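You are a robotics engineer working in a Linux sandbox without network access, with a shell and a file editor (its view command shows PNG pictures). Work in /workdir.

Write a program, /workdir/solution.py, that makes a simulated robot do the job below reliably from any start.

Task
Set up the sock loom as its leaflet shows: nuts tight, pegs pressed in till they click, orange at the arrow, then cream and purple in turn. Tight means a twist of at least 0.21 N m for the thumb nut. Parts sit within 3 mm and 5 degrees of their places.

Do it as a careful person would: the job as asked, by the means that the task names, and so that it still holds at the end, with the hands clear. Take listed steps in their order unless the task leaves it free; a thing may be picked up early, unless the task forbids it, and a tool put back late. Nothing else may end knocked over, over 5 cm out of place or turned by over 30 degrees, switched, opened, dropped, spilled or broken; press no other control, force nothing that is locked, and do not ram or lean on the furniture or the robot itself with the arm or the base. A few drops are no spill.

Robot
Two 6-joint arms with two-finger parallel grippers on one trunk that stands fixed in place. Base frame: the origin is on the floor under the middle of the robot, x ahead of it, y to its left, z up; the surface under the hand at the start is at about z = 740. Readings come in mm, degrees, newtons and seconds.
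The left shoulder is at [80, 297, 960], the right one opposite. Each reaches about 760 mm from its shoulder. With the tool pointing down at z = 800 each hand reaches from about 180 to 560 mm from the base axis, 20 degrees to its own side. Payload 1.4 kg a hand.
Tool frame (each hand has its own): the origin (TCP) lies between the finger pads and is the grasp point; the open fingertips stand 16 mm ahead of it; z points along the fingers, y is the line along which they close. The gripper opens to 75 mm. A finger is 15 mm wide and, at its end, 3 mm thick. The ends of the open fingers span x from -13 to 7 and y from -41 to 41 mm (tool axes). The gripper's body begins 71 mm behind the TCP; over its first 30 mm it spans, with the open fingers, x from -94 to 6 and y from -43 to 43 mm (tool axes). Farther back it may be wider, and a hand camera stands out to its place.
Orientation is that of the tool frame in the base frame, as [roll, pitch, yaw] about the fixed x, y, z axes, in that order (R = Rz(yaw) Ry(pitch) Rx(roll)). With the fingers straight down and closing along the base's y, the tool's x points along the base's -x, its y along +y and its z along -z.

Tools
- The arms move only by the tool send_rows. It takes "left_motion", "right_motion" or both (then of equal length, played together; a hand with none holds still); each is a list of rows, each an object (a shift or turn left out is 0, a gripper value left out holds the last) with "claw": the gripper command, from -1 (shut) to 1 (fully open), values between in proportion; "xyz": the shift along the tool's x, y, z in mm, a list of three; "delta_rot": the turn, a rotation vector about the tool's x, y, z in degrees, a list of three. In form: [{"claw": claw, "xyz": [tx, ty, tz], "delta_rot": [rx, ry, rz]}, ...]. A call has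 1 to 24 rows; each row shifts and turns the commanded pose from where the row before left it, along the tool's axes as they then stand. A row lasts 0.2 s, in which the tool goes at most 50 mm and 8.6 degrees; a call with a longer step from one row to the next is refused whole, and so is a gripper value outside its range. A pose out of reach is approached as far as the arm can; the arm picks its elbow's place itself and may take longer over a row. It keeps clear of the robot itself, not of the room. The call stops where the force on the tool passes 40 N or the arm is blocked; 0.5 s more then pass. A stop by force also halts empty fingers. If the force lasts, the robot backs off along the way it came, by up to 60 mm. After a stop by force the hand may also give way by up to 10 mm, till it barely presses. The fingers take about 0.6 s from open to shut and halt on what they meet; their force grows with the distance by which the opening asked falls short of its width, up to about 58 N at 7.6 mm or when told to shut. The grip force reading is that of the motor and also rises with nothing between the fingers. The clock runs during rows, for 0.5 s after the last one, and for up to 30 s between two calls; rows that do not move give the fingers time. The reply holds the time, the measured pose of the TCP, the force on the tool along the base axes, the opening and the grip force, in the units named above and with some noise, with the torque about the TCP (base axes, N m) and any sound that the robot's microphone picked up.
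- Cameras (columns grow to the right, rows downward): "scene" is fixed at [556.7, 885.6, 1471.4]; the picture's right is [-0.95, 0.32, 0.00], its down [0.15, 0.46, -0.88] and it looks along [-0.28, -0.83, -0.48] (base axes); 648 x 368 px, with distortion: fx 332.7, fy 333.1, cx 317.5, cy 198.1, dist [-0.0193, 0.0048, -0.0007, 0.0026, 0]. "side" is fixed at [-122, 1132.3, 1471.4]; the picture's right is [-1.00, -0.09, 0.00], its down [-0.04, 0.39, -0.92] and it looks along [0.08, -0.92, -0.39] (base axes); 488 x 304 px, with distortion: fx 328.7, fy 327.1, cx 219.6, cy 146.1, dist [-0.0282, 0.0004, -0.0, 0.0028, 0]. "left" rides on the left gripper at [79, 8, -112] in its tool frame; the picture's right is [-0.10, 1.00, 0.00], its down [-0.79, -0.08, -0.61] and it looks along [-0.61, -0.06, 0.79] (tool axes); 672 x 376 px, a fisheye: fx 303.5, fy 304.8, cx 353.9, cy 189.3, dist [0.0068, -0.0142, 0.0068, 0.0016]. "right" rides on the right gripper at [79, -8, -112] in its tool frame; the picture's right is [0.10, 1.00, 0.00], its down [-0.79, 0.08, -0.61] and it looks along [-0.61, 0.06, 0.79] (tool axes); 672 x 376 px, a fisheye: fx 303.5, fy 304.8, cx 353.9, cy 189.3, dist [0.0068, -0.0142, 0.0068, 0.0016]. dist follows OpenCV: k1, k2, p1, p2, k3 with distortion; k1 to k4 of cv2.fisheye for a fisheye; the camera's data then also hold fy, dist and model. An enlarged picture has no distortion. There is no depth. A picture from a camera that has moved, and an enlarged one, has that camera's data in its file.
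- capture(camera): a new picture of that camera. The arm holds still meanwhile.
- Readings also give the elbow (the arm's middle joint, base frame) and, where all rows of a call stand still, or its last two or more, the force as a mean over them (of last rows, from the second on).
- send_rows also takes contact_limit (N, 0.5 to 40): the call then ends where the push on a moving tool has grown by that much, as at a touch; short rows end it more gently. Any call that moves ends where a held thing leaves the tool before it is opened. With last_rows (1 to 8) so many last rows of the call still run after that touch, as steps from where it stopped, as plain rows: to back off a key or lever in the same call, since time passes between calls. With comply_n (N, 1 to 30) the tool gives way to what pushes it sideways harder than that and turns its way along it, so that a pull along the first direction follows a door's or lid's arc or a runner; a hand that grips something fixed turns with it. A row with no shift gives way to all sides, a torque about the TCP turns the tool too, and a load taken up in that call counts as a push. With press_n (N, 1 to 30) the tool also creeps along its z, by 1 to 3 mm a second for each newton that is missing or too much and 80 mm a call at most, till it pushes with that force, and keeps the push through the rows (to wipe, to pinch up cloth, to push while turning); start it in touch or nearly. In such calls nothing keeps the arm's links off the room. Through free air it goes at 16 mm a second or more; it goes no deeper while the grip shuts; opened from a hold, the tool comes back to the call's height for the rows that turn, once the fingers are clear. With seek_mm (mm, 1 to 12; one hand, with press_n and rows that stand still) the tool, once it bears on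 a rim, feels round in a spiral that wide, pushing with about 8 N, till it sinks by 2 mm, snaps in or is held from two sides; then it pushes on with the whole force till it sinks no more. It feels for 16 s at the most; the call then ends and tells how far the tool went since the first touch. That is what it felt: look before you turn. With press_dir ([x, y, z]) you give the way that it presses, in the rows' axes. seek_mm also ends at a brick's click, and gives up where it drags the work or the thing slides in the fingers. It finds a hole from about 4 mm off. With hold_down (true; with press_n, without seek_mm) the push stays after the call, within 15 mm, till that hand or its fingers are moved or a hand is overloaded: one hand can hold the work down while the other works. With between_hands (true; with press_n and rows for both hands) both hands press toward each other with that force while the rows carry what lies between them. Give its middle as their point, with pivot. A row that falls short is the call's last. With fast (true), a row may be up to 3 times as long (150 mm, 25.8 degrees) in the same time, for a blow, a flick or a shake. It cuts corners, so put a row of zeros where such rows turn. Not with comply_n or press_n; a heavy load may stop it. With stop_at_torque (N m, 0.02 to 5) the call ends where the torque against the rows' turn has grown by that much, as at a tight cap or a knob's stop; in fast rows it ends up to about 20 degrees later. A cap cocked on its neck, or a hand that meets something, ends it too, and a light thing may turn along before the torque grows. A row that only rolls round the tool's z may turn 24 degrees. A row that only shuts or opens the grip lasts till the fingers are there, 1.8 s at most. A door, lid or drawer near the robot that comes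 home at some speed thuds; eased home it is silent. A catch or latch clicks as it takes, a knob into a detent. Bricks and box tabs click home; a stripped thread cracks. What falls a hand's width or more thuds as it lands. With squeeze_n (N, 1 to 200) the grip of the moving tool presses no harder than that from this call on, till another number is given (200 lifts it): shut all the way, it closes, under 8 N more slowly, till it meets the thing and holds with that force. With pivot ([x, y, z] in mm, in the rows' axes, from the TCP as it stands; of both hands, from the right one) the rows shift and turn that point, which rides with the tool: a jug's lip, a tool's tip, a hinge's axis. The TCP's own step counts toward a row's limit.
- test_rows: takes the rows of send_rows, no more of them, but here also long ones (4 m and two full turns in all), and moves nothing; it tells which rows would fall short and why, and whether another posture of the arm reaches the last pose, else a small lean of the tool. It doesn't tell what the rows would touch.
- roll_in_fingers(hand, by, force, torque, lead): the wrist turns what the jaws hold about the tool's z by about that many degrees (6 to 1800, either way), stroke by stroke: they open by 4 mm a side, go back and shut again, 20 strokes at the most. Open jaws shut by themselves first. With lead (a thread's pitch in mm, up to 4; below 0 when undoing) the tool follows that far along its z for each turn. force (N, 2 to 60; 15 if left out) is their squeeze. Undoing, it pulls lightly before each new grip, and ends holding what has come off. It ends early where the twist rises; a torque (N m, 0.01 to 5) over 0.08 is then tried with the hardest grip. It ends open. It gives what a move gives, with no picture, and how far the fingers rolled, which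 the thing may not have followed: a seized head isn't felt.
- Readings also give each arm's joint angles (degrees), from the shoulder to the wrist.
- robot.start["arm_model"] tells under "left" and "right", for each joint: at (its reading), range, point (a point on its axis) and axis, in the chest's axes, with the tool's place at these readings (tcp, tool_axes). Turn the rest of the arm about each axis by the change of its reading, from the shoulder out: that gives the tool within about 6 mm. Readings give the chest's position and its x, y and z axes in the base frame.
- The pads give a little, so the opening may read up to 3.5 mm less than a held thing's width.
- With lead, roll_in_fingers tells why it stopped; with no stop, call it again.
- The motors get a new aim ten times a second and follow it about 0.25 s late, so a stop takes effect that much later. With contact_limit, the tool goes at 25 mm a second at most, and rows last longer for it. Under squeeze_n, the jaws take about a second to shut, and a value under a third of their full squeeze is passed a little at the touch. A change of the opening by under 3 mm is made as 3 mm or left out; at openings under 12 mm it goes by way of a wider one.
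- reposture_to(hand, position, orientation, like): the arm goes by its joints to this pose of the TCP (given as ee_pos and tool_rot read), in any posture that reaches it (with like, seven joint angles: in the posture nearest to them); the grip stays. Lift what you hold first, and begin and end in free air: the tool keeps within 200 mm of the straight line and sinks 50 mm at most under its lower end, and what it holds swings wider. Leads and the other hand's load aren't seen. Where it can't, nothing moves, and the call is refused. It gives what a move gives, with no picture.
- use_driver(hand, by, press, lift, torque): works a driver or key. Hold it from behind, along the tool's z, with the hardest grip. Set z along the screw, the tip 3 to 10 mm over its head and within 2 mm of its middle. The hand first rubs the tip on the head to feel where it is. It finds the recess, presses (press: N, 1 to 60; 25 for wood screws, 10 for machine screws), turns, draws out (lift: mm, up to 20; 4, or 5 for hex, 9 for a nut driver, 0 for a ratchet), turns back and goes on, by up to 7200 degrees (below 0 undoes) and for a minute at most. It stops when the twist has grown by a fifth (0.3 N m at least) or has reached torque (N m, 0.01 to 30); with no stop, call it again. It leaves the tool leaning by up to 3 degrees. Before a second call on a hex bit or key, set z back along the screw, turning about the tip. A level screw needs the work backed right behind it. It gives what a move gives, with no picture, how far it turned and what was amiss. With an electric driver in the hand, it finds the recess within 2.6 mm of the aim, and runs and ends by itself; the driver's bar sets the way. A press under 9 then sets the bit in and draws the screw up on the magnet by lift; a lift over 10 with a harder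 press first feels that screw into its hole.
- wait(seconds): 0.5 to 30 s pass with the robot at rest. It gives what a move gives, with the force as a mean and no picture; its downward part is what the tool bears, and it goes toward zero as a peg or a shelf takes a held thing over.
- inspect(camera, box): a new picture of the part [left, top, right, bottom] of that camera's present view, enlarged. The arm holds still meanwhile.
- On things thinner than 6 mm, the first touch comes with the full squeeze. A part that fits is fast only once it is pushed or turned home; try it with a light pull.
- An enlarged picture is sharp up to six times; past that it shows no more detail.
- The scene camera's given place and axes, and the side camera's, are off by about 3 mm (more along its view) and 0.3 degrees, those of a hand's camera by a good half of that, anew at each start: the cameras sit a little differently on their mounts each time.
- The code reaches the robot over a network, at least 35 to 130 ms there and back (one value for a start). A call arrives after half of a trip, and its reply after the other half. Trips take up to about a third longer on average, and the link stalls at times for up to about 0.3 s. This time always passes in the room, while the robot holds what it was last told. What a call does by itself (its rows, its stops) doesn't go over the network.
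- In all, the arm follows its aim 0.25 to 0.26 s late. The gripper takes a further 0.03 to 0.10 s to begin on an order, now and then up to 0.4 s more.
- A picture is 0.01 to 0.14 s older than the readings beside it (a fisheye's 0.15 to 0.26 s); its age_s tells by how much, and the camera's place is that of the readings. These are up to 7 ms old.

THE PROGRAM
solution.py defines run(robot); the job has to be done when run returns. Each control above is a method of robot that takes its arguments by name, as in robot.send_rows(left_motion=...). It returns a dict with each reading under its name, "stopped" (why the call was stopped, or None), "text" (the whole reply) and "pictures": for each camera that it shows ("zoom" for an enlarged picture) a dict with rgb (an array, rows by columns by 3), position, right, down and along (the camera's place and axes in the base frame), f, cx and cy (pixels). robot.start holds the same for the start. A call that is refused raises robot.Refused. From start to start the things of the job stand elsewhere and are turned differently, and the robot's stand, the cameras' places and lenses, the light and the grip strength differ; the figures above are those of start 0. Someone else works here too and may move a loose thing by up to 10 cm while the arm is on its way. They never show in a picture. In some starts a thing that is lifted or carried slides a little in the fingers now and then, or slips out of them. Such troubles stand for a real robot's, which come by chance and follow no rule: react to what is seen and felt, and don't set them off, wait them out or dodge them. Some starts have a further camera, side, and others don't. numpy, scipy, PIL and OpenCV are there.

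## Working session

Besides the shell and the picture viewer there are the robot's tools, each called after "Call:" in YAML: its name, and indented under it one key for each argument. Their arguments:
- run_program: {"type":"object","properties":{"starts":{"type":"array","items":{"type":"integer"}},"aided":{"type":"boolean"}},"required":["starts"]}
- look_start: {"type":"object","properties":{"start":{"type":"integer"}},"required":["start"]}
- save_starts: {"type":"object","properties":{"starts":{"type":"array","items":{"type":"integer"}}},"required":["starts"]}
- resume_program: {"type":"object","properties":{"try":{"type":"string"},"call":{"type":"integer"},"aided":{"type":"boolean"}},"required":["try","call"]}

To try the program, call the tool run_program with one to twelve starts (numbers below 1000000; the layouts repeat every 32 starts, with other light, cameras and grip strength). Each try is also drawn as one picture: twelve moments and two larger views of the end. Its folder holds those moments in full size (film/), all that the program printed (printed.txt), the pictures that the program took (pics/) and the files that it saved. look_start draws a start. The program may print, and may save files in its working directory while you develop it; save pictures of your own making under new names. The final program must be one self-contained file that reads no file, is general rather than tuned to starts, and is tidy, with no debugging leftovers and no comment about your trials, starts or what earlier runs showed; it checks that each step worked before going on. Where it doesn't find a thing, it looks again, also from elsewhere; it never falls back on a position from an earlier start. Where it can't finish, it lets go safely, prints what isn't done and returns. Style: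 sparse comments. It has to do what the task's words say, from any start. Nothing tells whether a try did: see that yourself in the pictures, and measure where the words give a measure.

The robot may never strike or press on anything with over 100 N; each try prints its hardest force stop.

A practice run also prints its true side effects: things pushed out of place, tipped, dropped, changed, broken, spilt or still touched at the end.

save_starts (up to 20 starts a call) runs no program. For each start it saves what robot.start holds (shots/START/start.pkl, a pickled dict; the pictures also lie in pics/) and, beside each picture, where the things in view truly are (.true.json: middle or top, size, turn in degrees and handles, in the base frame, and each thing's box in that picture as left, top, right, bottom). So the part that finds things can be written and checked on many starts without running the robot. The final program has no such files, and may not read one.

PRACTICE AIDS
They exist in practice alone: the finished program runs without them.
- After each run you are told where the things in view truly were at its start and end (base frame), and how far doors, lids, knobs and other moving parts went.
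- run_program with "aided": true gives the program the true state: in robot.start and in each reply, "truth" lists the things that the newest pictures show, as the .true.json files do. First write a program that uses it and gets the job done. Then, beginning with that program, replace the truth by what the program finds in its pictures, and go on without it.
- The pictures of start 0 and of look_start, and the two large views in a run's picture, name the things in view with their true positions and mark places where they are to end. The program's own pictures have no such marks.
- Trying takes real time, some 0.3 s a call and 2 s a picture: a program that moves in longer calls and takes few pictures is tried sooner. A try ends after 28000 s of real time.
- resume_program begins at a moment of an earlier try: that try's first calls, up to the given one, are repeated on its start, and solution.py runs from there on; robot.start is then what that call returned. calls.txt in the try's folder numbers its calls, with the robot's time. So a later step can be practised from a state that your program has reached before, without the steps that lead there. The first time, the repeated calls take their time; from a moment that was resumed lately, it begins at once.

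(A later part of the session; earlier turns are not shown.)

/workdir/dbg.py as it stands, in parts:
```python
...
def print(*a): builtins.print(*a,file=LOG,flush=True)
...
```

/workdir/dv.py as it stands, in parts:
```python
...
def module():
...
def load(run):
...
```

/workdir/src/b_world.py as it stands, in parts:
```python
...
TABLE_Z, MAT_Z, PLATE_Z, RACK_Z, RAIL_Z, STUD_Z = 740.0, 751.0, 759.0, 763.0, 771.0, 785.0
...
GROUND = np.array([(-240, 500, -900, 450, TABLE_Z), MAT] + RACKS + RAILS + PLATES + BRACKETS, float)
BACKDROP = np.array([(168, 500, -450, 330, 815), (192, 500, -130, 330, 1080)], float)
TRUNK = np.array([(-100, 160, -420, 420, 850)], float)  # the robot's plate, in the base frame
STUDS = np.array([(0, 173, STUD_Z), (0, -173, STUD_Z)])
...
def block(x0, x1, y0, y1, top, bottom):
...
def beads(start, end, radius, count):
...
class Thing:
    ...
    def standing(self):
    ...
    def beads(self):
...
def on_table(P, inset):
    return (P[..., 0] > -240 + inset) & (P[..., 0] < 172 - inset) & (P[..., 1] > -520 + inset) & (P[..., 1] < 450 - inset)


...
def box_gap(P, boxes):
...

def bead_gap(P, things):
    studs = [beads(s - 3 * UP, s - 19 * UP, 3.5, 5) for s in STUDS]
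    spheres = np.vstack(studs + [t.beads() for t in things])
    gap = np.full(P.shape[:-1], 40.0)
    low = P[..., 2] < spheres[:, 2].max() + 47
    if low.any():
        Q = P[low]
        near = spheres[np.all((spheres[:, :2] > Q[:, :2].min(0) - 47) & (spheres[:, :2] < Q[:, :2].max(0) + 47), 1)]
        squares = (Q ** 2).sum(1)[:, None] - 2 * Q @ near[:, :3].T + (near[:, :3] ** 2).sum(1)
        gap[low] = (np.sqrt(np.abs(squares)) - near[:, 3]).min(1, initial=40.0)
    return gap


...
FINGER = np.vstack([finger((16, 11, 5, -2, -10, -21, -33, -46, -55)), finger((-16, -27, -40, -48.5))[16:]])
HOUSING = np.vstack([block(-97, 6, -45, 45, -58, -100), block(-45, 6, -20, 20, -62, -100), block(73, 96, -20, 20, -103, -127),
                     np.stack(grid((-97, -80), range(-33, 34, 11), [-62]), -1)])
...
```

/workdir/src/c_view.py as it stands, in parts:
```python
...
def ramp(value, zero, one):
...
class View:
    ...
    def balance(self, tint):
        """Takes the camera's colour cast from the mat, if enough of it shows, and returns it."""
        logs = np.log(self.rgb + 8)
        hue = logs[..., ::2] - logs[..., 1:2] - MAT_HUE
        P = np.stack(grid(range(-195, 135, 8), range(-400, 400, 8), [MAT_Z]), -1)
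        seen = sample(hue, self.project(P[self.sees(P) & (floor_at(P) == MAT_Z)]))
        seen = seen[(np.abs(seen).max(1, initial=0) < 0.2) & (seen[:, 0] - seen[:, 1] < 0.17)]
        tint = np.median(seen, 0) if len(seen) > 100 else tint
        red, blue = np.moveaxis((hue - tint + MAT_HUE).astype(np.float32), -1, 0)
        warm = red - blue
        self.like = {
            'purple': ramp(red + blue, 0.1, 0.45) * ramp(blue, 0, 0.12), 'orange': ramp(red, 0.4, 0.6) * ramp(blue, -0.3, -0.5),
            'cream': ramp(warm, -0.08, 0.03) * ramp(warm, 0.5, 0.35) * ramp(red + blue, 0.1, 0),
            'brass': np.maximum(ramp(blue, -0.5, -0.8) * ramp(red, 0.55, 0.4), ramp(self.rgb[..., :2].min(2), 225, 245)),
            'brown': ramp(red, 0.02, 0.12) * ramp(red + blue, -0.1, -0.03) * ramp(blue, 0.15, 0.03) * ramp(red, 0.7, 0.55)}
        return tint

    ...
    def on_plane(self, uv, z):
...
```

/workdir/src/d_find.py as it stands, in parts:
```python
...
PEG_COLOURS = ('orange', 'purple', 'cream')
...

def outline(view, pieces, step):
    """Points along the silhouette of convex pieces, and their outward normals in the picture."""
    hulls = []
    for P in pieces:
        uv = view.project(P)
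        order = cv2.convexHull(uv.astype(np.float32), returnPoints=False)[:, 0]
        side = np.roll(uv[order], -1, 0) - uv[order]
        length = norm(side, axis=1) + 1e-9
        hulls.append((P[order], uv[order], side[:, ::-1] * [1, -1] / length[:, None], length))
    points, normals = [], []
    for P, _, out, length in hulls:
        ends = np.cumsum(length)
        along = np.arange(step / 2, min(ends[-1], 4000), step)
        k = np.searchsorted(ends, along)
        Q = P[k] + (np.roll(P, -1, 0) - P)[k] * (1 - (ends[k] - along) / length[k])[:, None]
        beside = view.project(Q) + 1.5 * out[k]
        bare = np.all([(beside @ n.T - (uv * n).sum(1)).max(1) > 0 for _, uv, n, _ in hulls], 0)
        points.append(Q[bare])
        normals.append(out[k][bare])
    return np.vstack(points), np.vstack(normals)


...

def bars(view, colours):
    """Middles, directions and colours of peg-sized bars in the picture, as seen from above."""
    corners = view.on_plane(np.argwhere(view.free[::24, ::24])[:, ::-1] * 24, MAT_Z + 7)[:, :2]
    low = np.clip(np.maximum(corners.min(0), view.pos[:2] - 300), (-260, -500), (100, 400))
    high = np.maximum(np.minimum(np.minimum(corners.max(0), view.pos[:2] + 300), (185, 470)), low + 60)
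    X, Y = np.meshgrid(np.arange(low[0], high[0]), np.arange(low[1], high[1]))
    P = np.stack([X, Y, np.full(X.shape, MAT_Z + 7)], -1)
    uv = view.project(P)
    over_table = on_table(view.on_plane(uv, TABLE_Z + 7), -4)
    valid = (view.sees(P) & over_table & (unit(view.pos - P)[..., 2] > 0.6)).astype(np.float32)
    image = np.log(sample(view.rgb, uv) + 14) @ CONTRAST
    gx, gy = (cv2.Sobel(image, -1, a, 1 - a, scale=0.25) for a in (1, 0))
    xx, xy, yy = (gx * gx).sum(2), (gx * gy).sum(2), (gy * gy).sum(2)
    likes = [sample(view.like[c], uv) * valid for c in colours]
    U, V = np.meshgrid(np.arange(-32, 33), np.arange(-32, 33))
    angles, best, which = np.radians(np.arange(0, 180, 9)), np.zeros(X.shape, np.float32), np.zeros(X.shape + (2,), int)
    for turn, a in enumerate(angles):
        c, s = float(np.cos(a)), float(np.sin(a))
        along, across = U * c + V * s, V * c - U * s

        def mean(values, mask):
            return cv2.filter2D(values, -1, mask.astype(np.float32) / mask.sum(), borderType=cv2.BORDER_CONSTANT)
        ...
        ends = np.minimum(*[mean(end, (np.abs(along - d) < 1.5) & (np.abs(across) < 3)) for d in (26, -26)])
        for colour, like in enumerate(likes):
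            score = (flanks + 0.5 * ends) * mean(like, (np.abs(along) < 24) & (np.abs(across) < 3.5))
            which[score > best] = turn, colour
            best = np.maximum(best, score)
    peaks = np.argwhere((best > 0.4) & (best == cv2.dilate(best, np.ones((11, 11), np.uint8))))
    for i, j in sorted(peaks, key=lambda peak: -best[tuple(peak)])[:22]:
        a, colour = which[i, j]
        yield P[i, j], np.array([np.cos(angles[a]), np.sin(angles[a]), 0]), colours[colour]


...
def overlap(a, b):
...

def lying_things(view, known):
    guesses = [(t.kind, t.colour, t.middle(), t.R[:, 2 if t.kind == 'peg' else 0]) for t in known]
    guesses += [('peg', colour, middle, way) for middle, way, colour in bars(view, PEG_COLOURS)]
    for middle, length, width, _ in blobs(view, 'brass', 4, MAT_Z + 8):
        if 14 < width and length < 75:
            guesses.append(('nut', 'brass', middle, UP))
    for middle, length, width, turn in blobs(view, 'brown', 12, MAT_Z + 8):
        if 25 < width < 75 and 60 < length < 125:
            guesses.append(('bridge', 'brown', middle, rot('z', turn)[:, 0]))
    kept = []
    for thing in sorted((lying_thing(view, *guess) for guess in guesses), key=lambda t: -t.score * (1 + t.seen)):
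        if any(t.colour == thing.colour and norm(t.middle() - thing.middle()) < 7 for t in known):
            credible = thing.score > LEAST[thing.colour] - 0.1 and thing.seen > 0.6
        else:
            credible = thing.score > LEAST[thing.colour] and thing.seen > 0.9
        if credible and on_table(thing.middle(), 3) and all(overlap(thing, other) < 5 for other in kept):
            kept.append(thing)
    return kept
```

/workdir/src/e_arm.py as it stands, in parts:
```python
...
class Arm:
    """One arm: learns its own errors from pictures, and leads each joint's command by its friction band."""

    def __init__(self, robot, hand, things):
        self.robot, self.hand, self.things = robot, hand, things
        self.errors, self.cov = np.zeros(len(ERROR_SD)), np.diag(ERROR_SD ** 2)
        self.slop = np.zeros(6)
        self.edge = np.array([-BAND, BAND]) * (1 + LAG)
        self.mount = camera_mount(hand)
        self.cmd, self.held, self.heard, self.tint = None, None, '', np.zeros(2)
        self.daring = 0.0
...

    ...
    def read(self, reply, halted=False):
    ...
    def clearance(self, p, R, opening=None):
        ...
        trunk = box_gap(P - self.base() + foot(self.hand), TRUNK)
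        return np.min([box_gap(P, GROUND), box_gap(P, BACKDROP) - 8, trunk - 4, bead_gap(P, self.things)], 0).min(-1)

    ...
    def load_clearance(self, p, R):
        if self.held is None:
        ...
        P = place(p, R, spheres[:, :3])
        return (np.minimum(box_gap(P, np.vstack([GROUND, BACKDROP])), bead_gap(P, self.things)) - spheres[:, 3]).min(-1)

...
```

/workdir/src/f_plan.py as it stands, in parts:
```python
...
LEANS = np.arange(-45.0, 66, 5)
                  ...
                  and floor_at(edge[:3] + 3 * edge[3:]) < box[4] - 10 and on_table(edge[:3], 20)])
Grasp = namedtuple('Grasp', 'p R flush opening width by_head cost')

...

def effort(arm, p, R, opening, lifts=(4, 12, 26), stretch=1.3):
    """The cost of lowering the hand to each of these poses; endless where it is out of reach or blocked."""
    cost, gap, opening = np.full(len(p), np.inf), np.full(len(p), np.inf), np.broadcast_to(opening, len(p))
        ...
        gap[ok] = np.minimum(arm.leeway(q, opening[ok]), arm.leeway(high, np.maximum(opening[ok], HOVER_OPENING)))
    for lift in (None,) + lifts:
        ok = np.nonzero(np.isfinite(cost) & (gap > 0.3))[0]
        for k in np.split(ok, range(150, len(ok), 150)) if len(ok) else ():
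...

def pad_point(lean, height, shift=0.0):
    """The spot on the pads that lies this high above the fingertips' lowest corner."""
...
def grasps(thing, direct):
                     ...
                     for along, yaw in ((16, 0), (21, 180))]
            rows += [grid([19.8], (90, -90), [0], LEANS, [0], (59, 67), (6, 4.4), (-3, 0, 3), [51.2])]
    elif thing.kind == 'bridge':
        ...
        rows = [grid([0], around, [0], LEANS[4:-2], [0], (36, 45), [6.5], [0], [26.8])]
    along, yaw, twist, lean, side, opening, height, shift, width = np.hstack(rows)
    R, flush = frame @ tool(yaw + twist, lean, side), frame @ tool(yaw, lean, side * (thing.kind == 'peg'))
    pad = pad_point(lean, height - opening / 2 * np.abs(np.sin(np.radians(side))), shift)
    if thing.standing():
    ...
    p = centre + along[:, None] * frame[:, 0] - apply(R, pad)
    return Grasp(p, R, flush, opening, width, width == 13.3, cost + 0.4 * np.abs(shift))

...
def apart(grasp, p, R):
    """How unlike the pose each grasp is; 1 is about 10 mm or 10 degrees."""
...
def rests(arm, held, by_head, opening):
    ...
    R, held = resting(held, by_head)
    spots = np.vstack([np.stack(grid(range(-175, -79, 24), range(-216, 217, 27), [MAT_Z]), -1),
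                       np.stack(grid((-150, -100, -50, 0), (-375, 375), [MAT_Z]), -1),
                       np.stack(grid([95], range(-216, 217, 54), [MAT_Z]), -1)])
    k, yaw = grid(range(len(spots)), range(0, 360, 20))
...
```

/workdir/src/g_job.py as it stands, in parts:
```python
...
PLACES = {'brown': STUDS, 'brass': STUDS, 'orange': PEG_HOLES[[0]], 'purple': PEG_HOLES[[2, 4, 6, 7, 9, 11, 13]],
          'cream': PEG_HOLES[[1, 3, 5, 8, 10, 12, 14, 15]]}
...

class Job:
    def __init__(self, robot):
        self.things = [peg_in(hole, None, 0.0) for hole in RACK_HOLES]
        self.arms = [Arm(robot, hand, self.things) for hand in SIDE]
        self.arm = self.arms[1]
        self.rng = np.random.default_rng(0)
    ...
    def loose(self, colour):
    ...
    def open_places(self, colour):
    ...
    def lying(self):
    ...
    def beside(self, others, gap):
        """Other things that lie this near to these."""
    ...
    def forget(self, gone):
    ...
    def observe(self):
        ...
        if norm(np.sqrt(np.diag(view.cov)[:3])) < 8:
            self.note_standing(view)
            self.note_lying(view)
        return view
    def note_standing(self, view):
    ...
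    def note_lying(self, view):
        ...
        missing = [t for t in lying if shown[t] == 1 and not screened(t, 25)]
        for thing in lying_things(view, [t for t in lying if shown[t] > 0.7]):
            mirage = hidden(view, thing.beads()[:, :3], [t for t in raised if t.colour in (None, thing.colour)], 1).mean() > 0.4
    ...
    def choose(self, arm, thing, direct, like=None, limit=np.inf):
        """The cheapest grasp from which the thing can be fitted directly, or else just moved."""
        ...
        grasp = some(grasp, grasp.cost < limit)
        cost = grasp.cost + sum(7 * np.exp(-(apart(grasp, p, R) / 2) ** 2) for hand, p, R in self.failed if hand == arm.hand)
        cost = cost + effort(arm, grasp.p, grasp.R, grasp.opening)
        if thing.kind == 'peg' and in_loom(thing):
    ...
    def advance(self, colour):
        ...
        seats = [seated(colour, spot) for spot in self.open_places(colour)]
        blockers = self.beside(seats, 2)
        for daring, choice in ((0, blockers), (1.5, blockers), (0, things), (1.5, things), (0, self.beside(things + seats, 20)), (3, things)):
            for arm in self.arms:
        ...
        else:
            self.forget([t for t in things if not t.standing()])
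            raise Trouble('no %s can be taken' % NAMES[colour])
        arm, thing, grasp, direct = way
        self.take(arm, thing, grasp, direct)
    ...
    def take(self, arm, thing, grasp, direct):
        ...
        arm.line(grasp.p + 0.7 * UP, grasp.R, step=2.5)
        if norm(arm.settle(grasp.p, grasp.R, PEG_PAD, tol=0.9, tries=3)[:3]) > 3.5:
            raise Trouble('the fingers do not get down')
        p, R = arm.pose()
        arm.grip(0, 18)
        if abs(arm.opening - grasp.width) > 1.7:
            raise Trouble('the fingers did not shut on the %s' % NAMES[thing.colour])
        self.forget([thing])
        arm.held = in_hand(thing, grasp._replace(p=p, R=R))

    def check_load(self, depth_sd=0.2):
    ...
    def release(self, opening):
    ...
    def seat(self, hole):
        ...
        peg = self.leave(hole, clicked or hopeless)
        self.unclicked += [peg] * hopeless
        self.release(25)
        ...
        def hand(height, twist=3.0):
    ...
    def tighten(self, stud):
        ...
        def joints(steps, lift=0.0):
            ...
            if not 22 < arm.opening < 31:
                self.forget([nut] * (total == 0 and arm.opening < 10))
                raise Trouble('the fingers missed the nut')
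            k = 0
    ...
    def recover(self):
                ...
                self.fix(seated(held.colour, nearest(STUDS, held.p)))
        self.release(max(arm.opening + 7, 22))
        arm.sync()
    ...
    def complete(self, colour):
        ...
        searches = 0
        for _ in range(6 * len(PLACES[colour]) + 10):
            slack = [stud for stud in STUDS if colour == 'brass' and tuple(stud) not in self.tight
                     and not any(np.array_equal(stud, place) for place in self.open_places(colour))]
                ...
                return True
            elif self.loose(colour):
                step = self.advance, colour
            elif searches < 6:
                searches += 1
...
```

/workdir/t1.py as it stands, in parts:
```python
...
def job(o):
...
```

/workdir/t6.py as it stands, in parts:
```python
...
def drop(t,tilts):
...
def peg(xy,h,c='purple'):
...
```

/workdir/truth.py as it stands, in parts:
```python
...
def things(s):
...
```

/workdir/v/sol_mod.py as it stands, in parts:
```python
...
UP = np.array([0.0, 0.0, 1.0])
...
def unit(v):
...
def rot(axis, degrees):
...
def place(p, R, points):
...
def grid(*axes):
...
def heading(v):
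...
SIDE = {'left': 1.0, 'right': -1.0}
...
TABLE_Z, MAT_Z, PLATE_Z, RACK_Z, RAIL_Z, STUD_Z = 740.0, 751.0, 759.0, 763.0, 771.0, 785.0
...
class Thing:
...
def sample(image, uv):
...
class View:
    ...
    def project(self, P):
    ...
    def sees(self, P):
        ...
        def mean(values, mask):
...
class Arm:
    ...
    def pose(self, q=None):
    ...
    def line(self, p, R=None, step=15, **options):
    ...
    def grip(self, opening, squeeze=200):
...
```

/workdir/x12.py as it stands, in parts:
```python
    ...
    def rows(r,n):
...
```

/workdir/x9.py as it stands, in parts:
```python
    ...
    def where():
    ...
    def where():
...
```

```bash
cd /workdir
cat > t17.py <<'E'
import dv,numpy as np,glob
S=dv.module()
from sol_mod import *
np.set_printoptions(precision=1,suppress=True,linewidth=170)
G=np.stack(grid((150,165),range(-430,441,30),[747]),-1)
for run in sorted(glob.glob('runs/032_*')):
    V=dv.load(run[5:]); feet=np.zeros((0,2)); cover=np.zeros(len(G)); drops=[]
    for d in V[:30]:
        if d['tag']!='survey' or d['holes']<3: continue
        view=dv.view(S,d)
        cover+=view.sees(G)&(unit(view.pos-G)[:,2]>.6)
        P=np.stack(grid(range(-10,311,20),range(143,226),[TABLE_Z]),-1)[:,[1,0,2]].reshape(17,-1,3)
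        rgb=sample(view.rgb,view.project(P))+8
        warm=np.log(rgb[...,0]/rgb[...,2]); drop=warm[:,:-6]-warm[:,6:]
        k=(drop>0.15).argmax(1); ok=(k>0)&(np.cumprod(view.sees(P),1)[np.arange(17),k+6]>0)
        feet=np.vstack([feet,P[np.arange(17),k+4][ok,:2]]); drops+=list(drop.max(1)[ok])
    x,y=feet.T
    slopes=np.linspace(-.1,.1,21)[:,None]; off=x-slopes*(y-150); med=np.median(off,1,keepdims=True); err=np.minimum(np.abs(off-med),5).mean(1); k=err.argmin()
    print(run[-2:],len(feet),'foot',med[k],'turn %.1f'%np.degrees(slopes[k,0]),'err %.1f'%err[k],'y',y.min(),y.max(),'drop',np.percentile(drops,[10,50]).round(2).tolist(),'uncovered',G[cover==0][:,:2].astype(int).tolist())
E
python3 t17.py
```

```text
33 15 foot [198.] turn 0.0 err 0.9 y -10.0 310.0 drop [0.23, 0.27] uncovered []
34 52 foot [171.4] turn 1.7 err 1.2 y -10.0 310.0 drop [0.25, 0.29] uncovered []
35 47 foot [170.6] turn 1.7 err 0.8 y -10.0 310.0 drop [0.23, 0.27] uncovered [[150, -430], [165, -430]]
36 48 foot [183.] turn 3.4 err 0.7 y -10.0 310.0 drop [0.23, 0.26] uncovered []
37 46 foot [177.4] turn 3.4 err 0.7 y -10.0 310.0 drop [0.24, 0.27] uncovered []
38 32 foot [183.2] turn -1.1 err 1.8 y -10.0 310.0 drop [0.25, 0.32] uncovered []
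39 41 foot [176.8] turn 0.6 err 0.9 y -10.0 310.0 drop [0.2, 0.24] uncovered []
40 65 foot [166.2] turn -1.7 err 0.6 y -10.0 310.0 drop [0.21, 0.25] uncovered []
41 49 foot [171.6] turn 0.6 err 0.9 y -10.0 310.0 drop [0.26, 0.31] uncovered []
42 52 foot [183.4] turn 2.3 err 0.9 y -10.0 310.0 drop [0.23, 0.27] uncovered []
45 32 foot [184.] turn 4.0 err 0.4 y -10.0 250.0 drop [0.26, 0.28] uncovered []
47 18 foot [181.5] turn -4.6 err 1.5 y 10.0 310.0 drop [0.3, 0.32] uncovered []
```

```bash
cd /workdir && grep -h "laid" runs/032_*/log.txt | sed 's/.*\[//; s/\]//' | awk '{ if ($1>-40 || $2>300 || $2<-300) print }' | tr '\n' ';'; grep -h -c "laid" runs/032_*/log.txt | tr '\n' ' '; cat t1.py; grep -h "CARRY.*w 51" -A1 runs/032_*/log.txt | grep -c "got w"; grep -h "CARRY.*w 10" -A1 runs/032_*/log.txt | grep -v "^--" | paste - - | sed 's/.*side \(-*[0-9]*\) open \([0-9]*\).*v[0-9]*\t *\(...........\).*/\1 \2 \3/' | awk '{s=$1<0?-$1:$1; s=s>8?"tilt":"flat"; print s,$2,($3=="got"?"ok":"bad")}' | sort | uniq -c
```

```text
4 3 9 9 9 1 6 1 0 9 7 6 from ds import *
import time
class Fake:
    start=None
class A(S.Arm):
    def __init__(s,hand,things,o):
        s.hand=hand;s.things=things;s.errors=np.zeros(len(S.ERROR_SD));s.errors[S.ORIGIN]=S.LOOM_GUESS-np.array(o+(0,));s.slop=np.zeros(6);s.q=S.PARK;s.opening=30;s.held=None;s.daring=0.0
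def job(o):
    j=S.Job.__new__(S.Job);j.things=[];j.arms=[A(h,j.things,o) for h in S.SIDE];j.arm=j.arms[0];j.rng=np.random.default_rng(0);j.failed=[];j.relays=0;return j
if __name__=='__main__':
  print(len(S.WALLS))
  for o in ((440,-90),(590,-40),(440,-240),(390,-140),(540,-190)):
    j=job(o);print(o)
    for a in j.arms:
        t=time.time();c=S.insertions(a,S.PEG_HOLES,S.PEG_PAD,S.PEG_LEANS)[0];print(a.hand,c.min(1).round(0),S.PEG_LEANS[c.argmin(1)],'%.1f'%(time.time()-t))
        print('   strokes',[(round(r[0],1),r[1] is not None and len(r[1])) for r in [S.strokes(a,s+S.UP) for s in S.STUDS]])
        for b,goal in ((-70,15),(100,15),(-80,35),(0,35)):
            a.held=S.Thing('peg','cream',S.PEG_PAD,S.rot('y',b)@np.diag([1,-1,-1.]));t=time.time()
            p,R,out,gain=S.plan_swipe(a,goal);print('   swipe',b,goal,p[-1].round(0),out[:2],'gain',gain,len(p),'%.1f'%(time.time()-t),end=';')
        print()
24
      2 flat 19 bad
     11 flat 19 ok
      2 flat 26 bad
     12 flat 26 ok
      1 flat 67 ok
      4 tilt 19 bad
      1 tilt 26 ok
      9 tilt 38 bad
      5 tilt 38 ok
```

```bash
cd /workdir && rm -rf old/src_ctx11 && cp -r src old/src_ctx11 && python3 - <<'E'
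import re
def sub(f,a,b,n=1):
    s=open('src/'+f).read(); assert s.count(a)>=1,(f,a); assert n==0 or s.count(a)==n,(f,a,s.count(a)); open('src/'+f,'w').write(s.replace(a,b))
# world
sub('b_world.py',"BACKDROP = np.array([(168, 500, -450, 330, 815), (192, 500, -130, 330, 1080)], float)\n","YARN_BOX = np.array([(172, 500, -445, -130, 820)], float)\n")
sub('b_world.py',"(P[..., 0] < 172 - inset)","(P[..., 0] < 230 - inset)")
sub('b_world.py',"block(73, 96, -20, 20, -103, -127)","block(73, 99, -20, 20, -100, -127)")
sub('c_view.py',"'orange': ramp(red, 0.4, 0.6) * ramp(blue, -0.3, -0.5),","'orange': ramp(red + glare, 0.4, 0.6) * ramp(blue, -0.3, -0.5),")
sub('c_view.py',"        warm = red - blue\n","        warm, glare = red - blue, 0.25 * ramp(self.rgb[..., 0], 225, 250)\n")
sub('c_view.py',"ramp(blue, -0.5, -0.8) * ramp(red, 0.55, 0.4)","ramp(blue, -0.5, -0.8) * ramp(red, 0.55, 0.4)")
sub('d_find.py',"""def outline(view, pieces, step):""",'''class Backdrop:
    """The yarn box, and the leaflet, which leans back from where the table's warm colour ends."""

    def __init__(self):
        self.feet, self.foot, self.slant = np.zeros((0, 2)), 155.0, 0.0

    def note(self, view):
        P = np.stack(np.meshgrid(np.arange(143, 226), np.arange(-10, 311, 20), TABLE_Z), -1)[:, :, 0]
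        rgb = sample(view.rgb, view.project(P)) + 8
        warm = np.log(rgb[..., 0] / rgb[..., 2])
        shown = np.minimum.accumulate(view.sees(P) & (unit(view.pos - P)[..., 2] > 0.7), 1)
        fades = (warm[:, :-6] - warm[:, 6:] > 0.15) & shown[:, 6:]
        self.feet = np.vstack([self.feet, P[np.arange(len(P)), fades.argmax(1) + 4][fades.any(1), :2]])
        if len(self.feet) > 10:
            slants = np.linspace(-0.1, 0.1, 21)
            feet = self.feet[:, 0] - np.outer(slants, self.feet[:, 1])
            middle = np.median(feet, 1)
            k = np.minimum(np.abs(feet - middle[:, None]), 5).sum(1).argmin()
            self.foot, self.slant = middle[k], slants[k]

    def gap(self, P):
        x, y, z = np.moveaxis(P, -1, 0)
        leaflet = 0.91 * (self.foot + self.slant * y - x) + 0.41 * (z - TABLE_Z)
        return np.minimum(box_gap(P, YARN_BOX), np.maximum(leaflet, -120 - y))


def outline(view, pieces, step):''')
sub('d_find.py',"def bars(view, colours):","def bars(view, backdrop):")
sub('d_find.py',"(185, 470))","(235, 470))")
sub('d_find.py',"""    over_table = on_table(view.on_plane(uv, TABLE_Z + 7), -4)
""","""    below = view.on_plane(uv, TABLE_Z + 7)
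    over_table = on_table(below, -4) & (backdrop.gap(below) > -5)
""")
sub('d_find.py',"for c in colours]","for c in PEG_COLOURS]")
sub('d_find.py',"colours[colour]","PEG_COLOURS[colour]")
sub('d_find.py',"def lying_things(view, known):","def lying_things(view, known, backdrop):")
sub('d_find.py',"in bars(view, PEG_COLOURS)]","in bars(view, backdrop)]")
sub('d_find.py',"        if credible and on_table(thing.middle(), 3) and all(overlap(thing, other) < 5 for other in kept):",
 "        possible = on_table(thing.middle(), 3) and backdrop.gap(thing.middle()) > 2\n        if credible and possible and all(overlap(thing, other) < 5 for other in kept):")
# arm
sub('e_arm.py',"""    def __init__(self, robot, hand, things):
        self.robot, self.hand, self.things = robot, hand, things""","""    def __init__(self, robot, hand, things, backdrop):
        self.robot, self.hand, self.things, self.backdrop = robot, hand, things, backdrop""")
sub('e_arm.py',"box_gap(P, BACKDROP) - 8,","self.backdrop.gap(P) - 2,")
sub('e_arm.py',"(np.minimum(box_gap(P, np.vstack([GROUND, BACKDROP])), bead_gap(P, self.things)) - spheres[:, 3]).min(-1)",
 "(np.min([box_gap(P, GROUND), self.backdrop.gap(P), bead_gap(P, self.things)], 0) - spheres[:, 3]).min(-1)")
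# plan
sub('f_plan.py','''def effort(arm, p, R, opening, lifts=(4, 12, 26), stretch=1.3):
    """The cost of lowering the hand to each of these poses; endless where it is out of reach or blocked."""''',
'''def effort(arm, p, R, opening, lifts=(4, 12, 26), stretch=1.3, target=None):
    """The cost of lowering the hand to each of these poses; endless where it is out of reach, blocked or pinches a bystander."""''')
sub('f_plan.py','''    for lift in (None,) + lifts:
''','''        ok = ok[opening[ok] < 40]
        bystanders = [t for t in arm.things if t.standing() and t is not target]
        gap[ok] = np.minimum(gap[ok], bead_gap(place(p[ok], R[ok], FINGER[::2] * [1, 0, 1]), bystanders, STUDS[:0]))
    for lift in (None,) + lifts:
''')
sub('b_world.py','''def bead_gap(P, things):
    studs = [beads(s - 3 * UP, s - 19 * UP, 3.5, 5) for s in STUDS]
    spheres = np.vstack(studs + [t.beads() for t in things])
    gap = np.full(P.shape[:-1], 40.0)
    low = P[..., 2] < spheres[:, 2].max() + 47''','''def bead_gap(P, things, studs=STUDS):
    spheres = np.vstack([np.zeros((0, 4))] + [beads(s - 3 * UP, s - 19 * UP, 3.5, 5) for s in studs] + [t.beads() for t in things])
    gap = np.full(P.shape[:-1], 40.0)
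    low = P[..., 2] < spheres[:, 2].max(initial=0) + 47''')
sub('f_plan.py','''    spots = np.vstack([np.stack(grid(range(-175, -79, 24), range(-216, 217, 27), [MAT_Z]), -1),
                       np.stack(grid((-150, -100, -50, 0), (-375, 375), [MAT_Z]), -1),
                       np.stack(grid([95], range(-216, 217, 54), [MAT_Z]), -1)])''',
'''    spots = np.hstack([grid(range(-175, -79, 24), range(-216, 217, 27), [MAT_Z]), grid((-150, -100, -50, 0), (-375, 375), [MAT_Z])]).T''')
# job
sub('g_job.py',"        self.arms = [Arm(robot, hand, self.things) for hand in SIDE]\n","        self.backdrop = Backdrop()\n        self.arms = [Arm(robot, hand, self.things, self.backdrop) for hand in SIDE]\n")
sub('g_job.py',"""            self.note_standing(view)
            self.note_lying(view)""","""            if view.holes:
                self.backdrop.note(view)
            self.note_standing(view)
            self.note_lying(view)""")
sub('g_job.py',"if shown[t] > 0.7]):","if shown[t] > 0.7], self.backdrop):")
sub('g_job.py',"cost = cost + effort(arm, grasp.p, grasp.R, grasp.opening)","cost = cost + effort(arm, grasp.p, grasp.R, grasp.opening, target=thing)")
sub('g_job.py',"self.unclicked += [peg] * hopeless","self.unclicked += [peg] * bool(hopeless)")
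sub('g_job.py',"""                self.forget([nut] * (total == 0 and arm.opening < 10))
""","""                if total == 0 and arm.opening < 10:
                    self.forget([nut])
""")
E
grep -n "\] \* \|,) \* " src/*.py | cut -c1-170
```

```text
src/a_kin.py:122:        torque[..., j] = arm[..., 0] * axes[j][..., 1] - arm[..., 1] * axes[j][..., 0]
src/a_kin.py:130:                 3.0, 0.3, 0.3, 2.0, 120, 120, 5, [0.7] * 3, [1.5] * 3, [0.3] * 3, [2.0] * 9]
src/c_view.py:28:        self.free = cv2.erode(free, np.ones((int(self.f / 45) | 1,) * 2, np.uint8)).astype(np.float32)
src/c_view.py:115:    normals = unit(apply(J[..., :3], np.cross(UP, out)))[:, ::-1] * [1, -1]
src/c_view.py:119:    light = sample(view.rgb[..., 0], view.project(P[:, None] + t[:, None] * out[:, None])) + 14
src/d_find.py:41:        hulls.append((P[order], uv[order], side[:, ::-1] * [1, -1] / length[:, None], length))
src/d_find.py:47:        Q = P[k] + (np.roll(P, -1, 0) - P)[k] * (1 - (ends[k] - along) / length[k])[:, None]
src/d_find.py:58:    uv = view.project(P)[:, None] + normals[:, None] * t[:, None]
src/d_find.py:124:    corners = view.on_plane(np.argwhere(view.free[::24, ::24])[:, ::-1] * 24, MAT_Z + 7)[:, :2]
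src/e_arm.py:108:        fine = np.array(fine + [commands[-1]] * rest)
src/e_arm.py:195:            self.play(np.where(SUBSETS[k], self.q + edge + steps[k] * t, self.cmd), rest=2, learn=True)
src/e_arm.py:267:        box = np.clip(np.r_[middle - half, middle + half], 0, lens['rgb'].shape[1::-1] * 2)
src/e_arm.py:280:            guesses += [held.moved(held.p - drop * R[2] * [1, 0, 1], held.R) for drop in (4, 8)]
src/e_arm.py:337:            trials = shift + step * np.stack(grid(*[range(-4, 5)] * 3), -1)
src/f_plan.py:29:        gap[ok] = np.minimum(gap[ok], bead_gap(place(p[ok], R[ok], FINGER[::2] * [1, 0, 1]), bystanders, STUDS[:0]))
src/f_plan.py:78:    p = centre + along[:, None] * frame[:, 0] - apply(R, pad)
src/f_plan.py:220:    p, P = p + lift[:, None] * UP, P + lift[:, None, None] * UP
src/g_job.py:373:        drag = arm.joints(start - 2 * UP + t * (6 * way - 2 * UP), leaning[[0] * 4])
src/g_job.py:410:        self.presses += [key] * bool(depth > 7)
src/g_job.py:413:            arm.held.refused += (part(hole),) * bool(8 < depth < 14)
src/g_job.py:418:        self.unclicked += [peg] * bool(hopeless)
src/g_job.py:467:            heights = np.r_[-12, -14, -16, [-17.5] * 7, -19, -20.5, -22, -23.5]
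src/g_job.py:468:            twists = np.r_[[start] * 3, np.linspace(start, end, 7), np.linspace(end, (start + end) / 2, 4)]
src/g_job.py:516:                readings += [arm.twist] * (not strained)
src/g_job.py:545:        for step in [lambda: action(*arguments)] + [self.recover] * 4:
src/g_job.py:610:        missing += ['a thumb nut not tight'] * (2 - len(self.tight)) + ['a %s did not click' % NAMES[t.colour] for t in self.unclicked]
```

```bash
cd /workdir && python3 - <<'E'
def sub(f,a,b,n=1):
    s=open('src/'+f).read(); assert s.count(a)>=1,(f,a); assert n==0 or s.count(a)==n,(f,a,s.count(a)); open('src/'+f,'w').write(s.replace(a,b))
sub('f_plan.py',"'p R flush opening width by_head cost'","'p R flush opening width dip by_head cost'")
sub('f_plan.py',"grid([19.8], (90, -90), [0], LEANS, [0], (59, 67)","grid([19.8], (90, -90), (-8, 0, 8), LEANS, [0], (59, 67)")
sub('f_plan.py',"""    along, yaw, twist, lean, side, opening, height, shift, width = np.hstack(rows)
""","""    rows = np.hstack(rows)
    skew, opening, width = np.radians(np.abs(rows[2])), rows[5], rows[8]
    along, yaw, twist, lean, side, opening, height, shift, width = rows[:, opening > width / np.cos(skew) + 16 * np.tan(skew) + 4]
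    slope = np.abs(np.sin(np.radians(side)))
""")
sub('f_plan.py',"height - opening / 2 * np.abs(np.sin(np.radians(side))), shift)","height - opening / 2 * slope, shift)")
sub('f_plan.py',"Grasp(p, R, flush, opening, width, width == 13.3,","Grasp(p, R, flush, opening, width, (opening - width) / 2 * slope, width == 13.3,")
sub('g_job.py',"""        cost = grasp.cost + sum(7 * np.exp(-(apart(grasp, p, R) / 2) ** 2) for hand, p, R in self.failed if hand == arm.hand)
        cost = cost + effort(""","""        failures = sum(np.exp(-(apart(grasp, p, R) / 2) ** 2) for hand, p, R in self.failed if hand == arm.hand)
        cost = grasp.cost + np.where(failures < 1.7 + arm.daring / 2, 7 * failures, np.inf)
        cost = cost + effort(""")
sub('g_job.py',"""        blockers = self.beside(seats, 2)
""","""        blockers = self.beside(seats, 2) or [t for t in self.lying() if colour in PEG_COLOURS and fenced_in(t) and self.open_places(t.colour)]
""")
sub('g_job.py',"""class Job:
""",'''def fenced_in(thing):
    """Whether the fitted pegs would stand between the robot and this thing."""
    return thing.p[0] > -50 and abs(thing.p[1]) < 150


class Job:
''')
sub('g_job.py',"""            self.forget([t for t in things if not t.standing()])
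""","""            self.forget([t for t in things if not t.standing()])
            self.failed.clear()
""")
sub('g_job.py',"""        p, R = arm.pose()
        arm.grip(0, 18)
""","""        p, R = arm.pose()
        p = p - grasp.dip * UP
        if grasp.dip > 1:  # tilted fingers scoop the thing towards the lower one
            arm.line(p - 1.5 * grasp.dip * np.sign(R[2, 1]) * R[:, 1], R, step=2)
            arm.grip(grasp.width + 7)
        arm.grip(0, 18)
""")
sub('g_job.py',"tries=3)[:3]) > 3.5:","tries=3)[:3]) > 4:")
sub('g_job.py',"self.release(max(arm.opening + 7, 22))","self.release(max(arm.opening + 7 * (arm.opening < 54), 22))")
sub('g_job.py',"        for _ in range(6 * len(PLACES[colour]) + 10):\n","        for turn in range(6 * len(PLACES[colour]) + 16):\n            overdue = turn > 2 * len(PLACES[colour]) + 4 and turn % 6 == 0 and searches < 4\n")
sub('g_job.py',"            elif self.loose(colour):\n","            elif self.loose(colour) and not overdue:\n")
sub('g_job.py',"elif searches < 6:","elif searches < 8:")
E
sed -i 's/s.daring=0.0/s.daring=0.0;s.backdrop=S.Backdrop()/' t1.py
cat > t18.py <<'E'
# planner coverage for the gutter and for bridges behind the loom
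from t6 import *
def best(j,t):
    for d in (0,1.5,3):
        for a in j.arms: a.daring=d
        g,a=min(((j.choose(a,t,False),a) for a in j.arms),key=lambda x:x[0].cost)
        if np.isfinite(g.cost):
            R=g.R;y=S.heading(R[:,1])-90; Q=S.rot('z',-y)@R
            return 'd%.0f c%.0f %s y%.0f L%.0f s%.0f o%.0f w%.0f q%.0f'%(d,g.cost,a.hand[0],(y+180)%360-180,np.degrees(np.arctan2(Q[0,2],-Q[2,2])),np.degrees(np.arcsin(R[2,1])),g.opening,g.width,a.joints(g.p,g.R)[2])+(' al%.0f'%((g.p+R@S.pad_point(45.,4.)-t.middle())@t.R[:,0]) if t.kind=='bridge' else '')
    return 'NONE'
if __name__=='__main__':
  if sys.argv[1]=='b':
    for o in ((590,-40),(590,-140),(540,-40),(540,-140)):
      for x,y,h in ((94,-55,87),(94,-55,110),(100,-130,90),(105,-130,70),(113,-160,113),(110,60,90),(110,120,80),(100,0,90)):
        j=job(o); u=S.Thing('bridge','brown',[0,0,0],S.rot('z',h)); u.p=np.array([x,y,757.])-u.middle(); j.things[:]=[u]
        print(o,(x,y,h),best(j,u),flush=True)
  else:
    for o in ((590,-40),(540,-40),(540,-140),(490,-90),(440,-40),(390,-90)):
      for x,y,h in ((151,-361,86),(160,-268,80),(153,-284,95),(164,-330,90),(147,-300,90),(147,-200,90),(176,225,90),(147,280,90),(160,300,50),(155,-220,45)):
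        j=job(o); u=peg((x,y),h); j.things[:]=[u]
        for a in j.arms: a.backdrop.foot=186.
        print(o,(x,y,h),best(j,u),flush=True)
E
python3 t18.py b
```

```text
Traceback (most recent call last):
  File "/workdir/t18.py", line 16, in <module>
    print(o,(x,y,h),best(j,u),flush=True)
                    ~~~~^^^^^
  File "/workdir/t18.py", line 6, in best
    g,a=min(((j.choose(a,t,False),a) for a in j.arms),key=lambda x:x[0].cost)
        ~~~^^^^^^^^^^^^^^^^^^^^^^^^^^^^^^^^^^^^^^^^^^^^^^^^^^^^^^^^^^^^^^^^^^
  File "/workdir/t18.py", line 6, in <genexpr>
    g,a=min(((j.choose(a,t,False),a) for a in j.arms),key=lambda x:x[0].cost)
              ~~~~~~~~^^^^^^^^^^^
  File "/workdir/v/sol_mod.py", line 1511, in choose
    cost = cost + effort(arm, grasp.p, grasp.R, grasp.opening, target=thing)
                  ~~~~~~^^^^^^^^^^^^^^^^^^^^^^^^^^^^^^^^^^^^^^^^^^^^^^^^^^^^
  File "/workdir/v/sol_mod.py", line 1138, in effort
    gap[ok] = np.minimum(gap[ok], bead_gap(place(p[ok], R[ok], FINGER[::2] * [1, 0, 1]), bystanders, STUDS[:0]))
              ~~~~~~~~~~^^^^^^^^^^^^^^^^^^^^^^^^^^^^^^^^^^^^^^^^^^^^^^^^^^^^^^^^^^^^^^^^^^^^^^^^^^^^^^^^^^^^^^^^
ValueError: operands could not be broadcast together with shapes (0,) (0,31) 
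```

```bash
cd /workdir && python3 t18.py p
```

```text
Traceback (most recent call last):
  File "/workdir/t18.py", line 22, in <module>
    print(o,(x,y,h),best(j,u),flush=True)
                    ~~~~^^^^^
  File "/workdir/t18.py", line 6, in best
    g,a=min(((j.choose(a,t,False),a) for a in j.arms),key=lambda x:x[0].cost)
        ~~~^^^^^^^^^^^^^^^^^^^^^^^^^^^^^^^^^^^^^^^^^^^^^^^^^^^^^^^^^^^^^^^^^^
  File "/workdir/t18.py", line 6, in <genexpr>
    g,a=min(((j.choose(a,t,False),a) for a in j.arms),key=lambda x:x[0].cost)
              ~~~~~~~~^^^^^^^^^^^
  File "/workdir/v/sol_mod.py", line 1511, in choose
    cost = cost + effort(arm, grasp.p, grasp.R, grasp.opening, target=thing)
                  ~~~~~~^^^^^^^^^^^^^^^^^^^^^^^^^^^^^^^^^^^^^^^^^^^^^^^^^^^^
  File "/workdir/v/sol_mod.py", line 1138, in effort
    gap[ok] = np.minimum(gap[ok], bead_gap(place(p[ok], R[ok], FINGER[::2] * [1, 0, 1]), bystanders, STUDS[:0]))
              ~~~~~~~~~~^^^^^^^^^^^^^^^^^^^^^^^^^^^^^^^^^^^^^^^^^^^^^^^^^^^^^^^^^^^^^^^^^^^^^^^^^^^^^^^^^^^^^^^^
ValueError: operands could not be broadcast together with shapes (2,) (2,31) 
```

```bash
cd /workdir && sed -i 's/bystanders, STUDS\[:0\]))/bystanders, STUDS[:0]).min(-1))/' src/f_plan.py && (python3 t18.py b > v/b.txt & sleep 2; python3 t18.py p > v/p.txt; wait); cat v/b.txt v/p.txt
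```

```text
(590, -40) (94, -55, 87) d2 c23 r y67 L50 s-9 o60 w43 q41 al-4
(590, -40) (94, -55, 110) NONE
(590, -40) (100, -130, 90) d0 c23 r y55 L40 s-9 o72 w43 q42 al-33
(590, -40) (105, -130, 70) d0 c12 r y50 L50 s-9 o72 w43 q60 al-5
(590, -40) (113, -160, 113) d0 c25 r y-32 L40 s9 o72 w43 q39 al33
(590, -40) (110, 60, 90) d2 c26 l y-55 L50 s9 o72 w43 q36 al34
(590, -40) (110, 120, 80) NONE
(590, -40) (100, 0, 90) d2 c25 r y55 L50 s-9 o72 w43 q49 al-34
(590, -140) (94, -55, 87) d0 c27 r y52 L40 s-9 o72 w43 q46 al27
(590, -140) (94, -55, 110) d0 c21 r y-50 L50 s9 o72 w43 q41 al-25
(590, -140) (100, -130, 90) d0 c24 r y55 L40 s-9 o72 w43 q42 al27
(590, -140) (105, -130, 70) d0 c12 r y50 L50 s-9 o72 w43 q59 al-5
(590, -140) (113, -160, 113) d0 c13 r y-47 L50 s9 o60 w43 q58 al34
(590, -140) (110, 60, 90) NONE
(590, -140) (110, 120, 80) d0 c23 r y45 L50 s-9 o72 w43 q49 al-34
(590, -140) (100, 0, 90) d0 c25 r y55 L40 s-9 o72 w43 q40 al-33
(540, -40) (94, -55, 87) d0 c13 r y67 L40 s-9 o60 w43 q54 al27
(540, -40) (94, -55, 110) d0 c18 r y-35 L40 s9 o72 w43 q55 al-27
(540, -40) (100, -130, 90) d0 c10 r y70 L50 s-9 o60 w43 q67 al26
(540, -40) (105, -130, 70) d0 c7 r y70 L40 s-9 o72 w43 q62 al-34
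(540, -40) (113, -160, 113) d0 c11 r y-47 L50 s9 o60 w43 q64 al34
(540, -40) (110, 60, 90) d0 c13 l y-70 L50 s9 o72 w43 q56 al35
(540, -40) (110, 120, 80) d0 c17 l y-65 L50 s9 o72 w43 q64 al-26
(540, -40) (100, 0, 90) d0 c14 r y70 L40 s-9 o60 w43 q50 al-33
(540, -140) (94, -55, 87) d0 c10 r y67 L40 s-9 o60 w43 q64 al27
(540, -140) (94, -55, 110) d0 c10 r y-50 L40 s9 o72 w43 q62 al-27
(540, -140) (100, -130, 90) d0 c11 r y70 L50 s-9 o60 w43 q64 al26
(540, -140) (105, -130, 70) d0 c8 r y50 L40 s-9 o60 w43 q75 al-33
(540, -140) (113, -160, 113) d0 c8 r y-47 L40 s9 o72 w43 q72 al33
(540, -140) (110, 60, 90) d0 c14 r y70 L40 s-9 o72 w43 q49 al-33
(540, -140) (110, 120, 80) d0 c13 r y60 L40 s-9 o72 w43 q51 al-33
(540, -140) (100, 0, 90) d0 c11 r y70 L40 s-9 o60 w43 q59 al-33
(590, -40) (151, -361, 86) NONE
(590, -40) (160, -268, 80) d3 c34 r y45 L51 s-19 o38 w10 q39
(590, -40) (153, -284, 95) NONE
(590, -40) (164, -330, 90) NONE
(590, -40) (147, -300, 90) d3 c23 r y0 L45 s-1 o59 w51 q36
(590, -40) (147, -200, 90) d3 c16 r y0 L45 s-1 o59 w51 q31
(590, -40) (176, 225, 90) NONE
(590, -40) (147, 280, 90) d3 c24 l y0 L45 s-1 o59 w51 q34
(590, -40) (160, 300, 50) d3 c21 l y30 L50 s-18 o38 w10 q48
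(590, -40) (155, -220, 45) d2 c35 r y28 L42 s-21 o38 w10 q33
(540, -40) (151, -361, 86) d0 c8 r y4 L45 s-1 o59 w51 q59
(540, -40) (160, -268, 80) d0 c13 r y-2 L40 s-1 o59 w51 q52
(540, -40) (153, -284, 95) d0 c7 r y-3 L40 s-1 o67 w51 q53
(540, -40) (164, -330, 90) d0 c22 r y0 L40 s-1 o59 w51 q46
(540, -40) (147, -300, 90) d0 c8 r y0 L40 s-1 o67 w51 q54
(540, -40) (147, -200, 90) d0 c8 r y0 L40 s-1 o67 w51 q52
(540, -40) (176, 225, 90) d0 c13 l y0 L45 s-1 o67 w51 q45
(540, -40) (147, 280, 90) d0 c8 l y0 L40 s-1 o67 w51 q53
(540, -40) (160, 300, 50) d0 c13 l y50 L40 s-18 o19 w10 q51
(540, -40) (155, -220, 45) d0 c13 r y48 L41 s-18 o19 w10 q60
(540, -140) (151, -361, 86) d0 c17 r y4 L45 s-1 o59 w51 q37
(540, -140) (160, -268, 80) d0 c16 r y-2 L40 s-1 o59 w51 q44
(540, -140) (153, -284, 95) d0 c11 r y-3 L40 s-1 o67 w51 q44
(540, -140) (164, -330, 90) d3 c19 r y0 L45 s-1 o59 w51 q44
(540, -140) (147, -300, 90) d0 c13 r y0 L40 s-1 o67 w51 q41
(540, -140) (147, -200, 90) d0 c8 r y0 L40 s-1 o67 w51 q54
(540, -140) (176, 225, 90) NONE
(540, -140) (147, 280, 90) d0 c16 l y0 L40 s-1 o59 w51 q40
(540, -140) (160, 300, 50) d0 c19 l y-32 L45 s-1 o59 w51 q41
(540, -140) (155, -220, 45) d0 c15 r y48 L41 s-18 o19 w10 q54
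(490, -90) (151, -361, 86) d0 c3 r y-4 L40 s-1 o67 w51 q70
(490, -90) (160, -268, 80) d0 c7 r y-2 L40 s-1 o59 w51 q76
(490, -90) (153, -284, 95) d0 c2 r y-3 L40 s-1 o67 w51 q77
(490, -90) (164, -330, 90) d0 c15 r y0 L40 s-1 o59 w51 q70
(490, -90) (147, -300, 90) d0 c3 r y0 L40 s-1 o67 w51 q76
(490, -90) (147, -200, 90) d0 c3 r y0 L40 s-1 o67 w51 q79
(490, -90) (176, 225, 90) d0 c5 l y0 L45 s-1 o67 w51 q64
(490, -90) (147, 280, 90) d0 c3 l y0 L40 s-1 o67 w51 q74
(490, -90) (160, 300, 50) d0 c8 l y30 L39 s-0 o26 w10 q57
(490, -90) (155, -220, 45) d0 c10 r y48 L41 s-18 o19 w10 q82
(440, -40) (151, -361, 86) d0 c2 r y-4 L40 s-1 o67 w51 q94
(440, -40) (160, -268, 80) d0 c7 r y-2 L40 s-1 o59 w51 q96
(440, -40) (153, -284, 95) d0 c2 r y-3 L40 s-1 o67 w51 q97
(440, -40) (164, -330, 90) d0 c14 r y0 L40 s-1 o59 w51 q93
(440, -40) (147, -300, 90) d0 c3 r y0 L40 s-1 o67 w51 q97
(440, -40) (147, -200, 90) d0 c3 r y0 L40 s-1 o67 w51 q96
(440, -40) (176, 225, 90) d0 c2 l y0 L40 s-1 o67 w51 q84
(440, -40) (147, 280, 90) d0 c2 l y0 L30 s-1 o67 w51 q83
(440, -40) (160, 300, 50) d0 c2 l y50 L39 s-0 o19 w10 q71
(440, -40) (155, -220, 45) d0 c10 r y48 L41 s-18 o19 w10 q101
(390, -90) (151, -361, 86) d0 c2 r y-4 L40 s-1 o67 w51 q105
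(390, -90) (160, -268, 80) d0 c7 r y-2 L40 s-1 o59 w51 q111
(390, -90) (153, -284, 95) d0 c2 r y-3 L40 s-1 o67 w51 q111
(390, -90) (164, -330, 90) d0 c14 r y0 L40 s-1 o59 w51 q106
(390, -90) (147, -300, 90) d0 c3 r y0 L40 s-1 o67 w51 q110
(390, -90) (147, -200, 90) d0 c3 r y0 L40 s-1 o67 w51 q113
(390, -90) (176, 225, 90) d0 c1 l y0 L30 s-1 o67 w51 q81
(390, -90) (147, 280, 90) d0 c1 l y0 L20 s-1 o67 w51 q81
(390, -90) (160, 300, 50) d0 c1 l y50 L29 s-0 o26 w10 q76
(390, -90) (155, -220, 45) d0 c10 r y48 L41 s-18 o19 w10 q115
```

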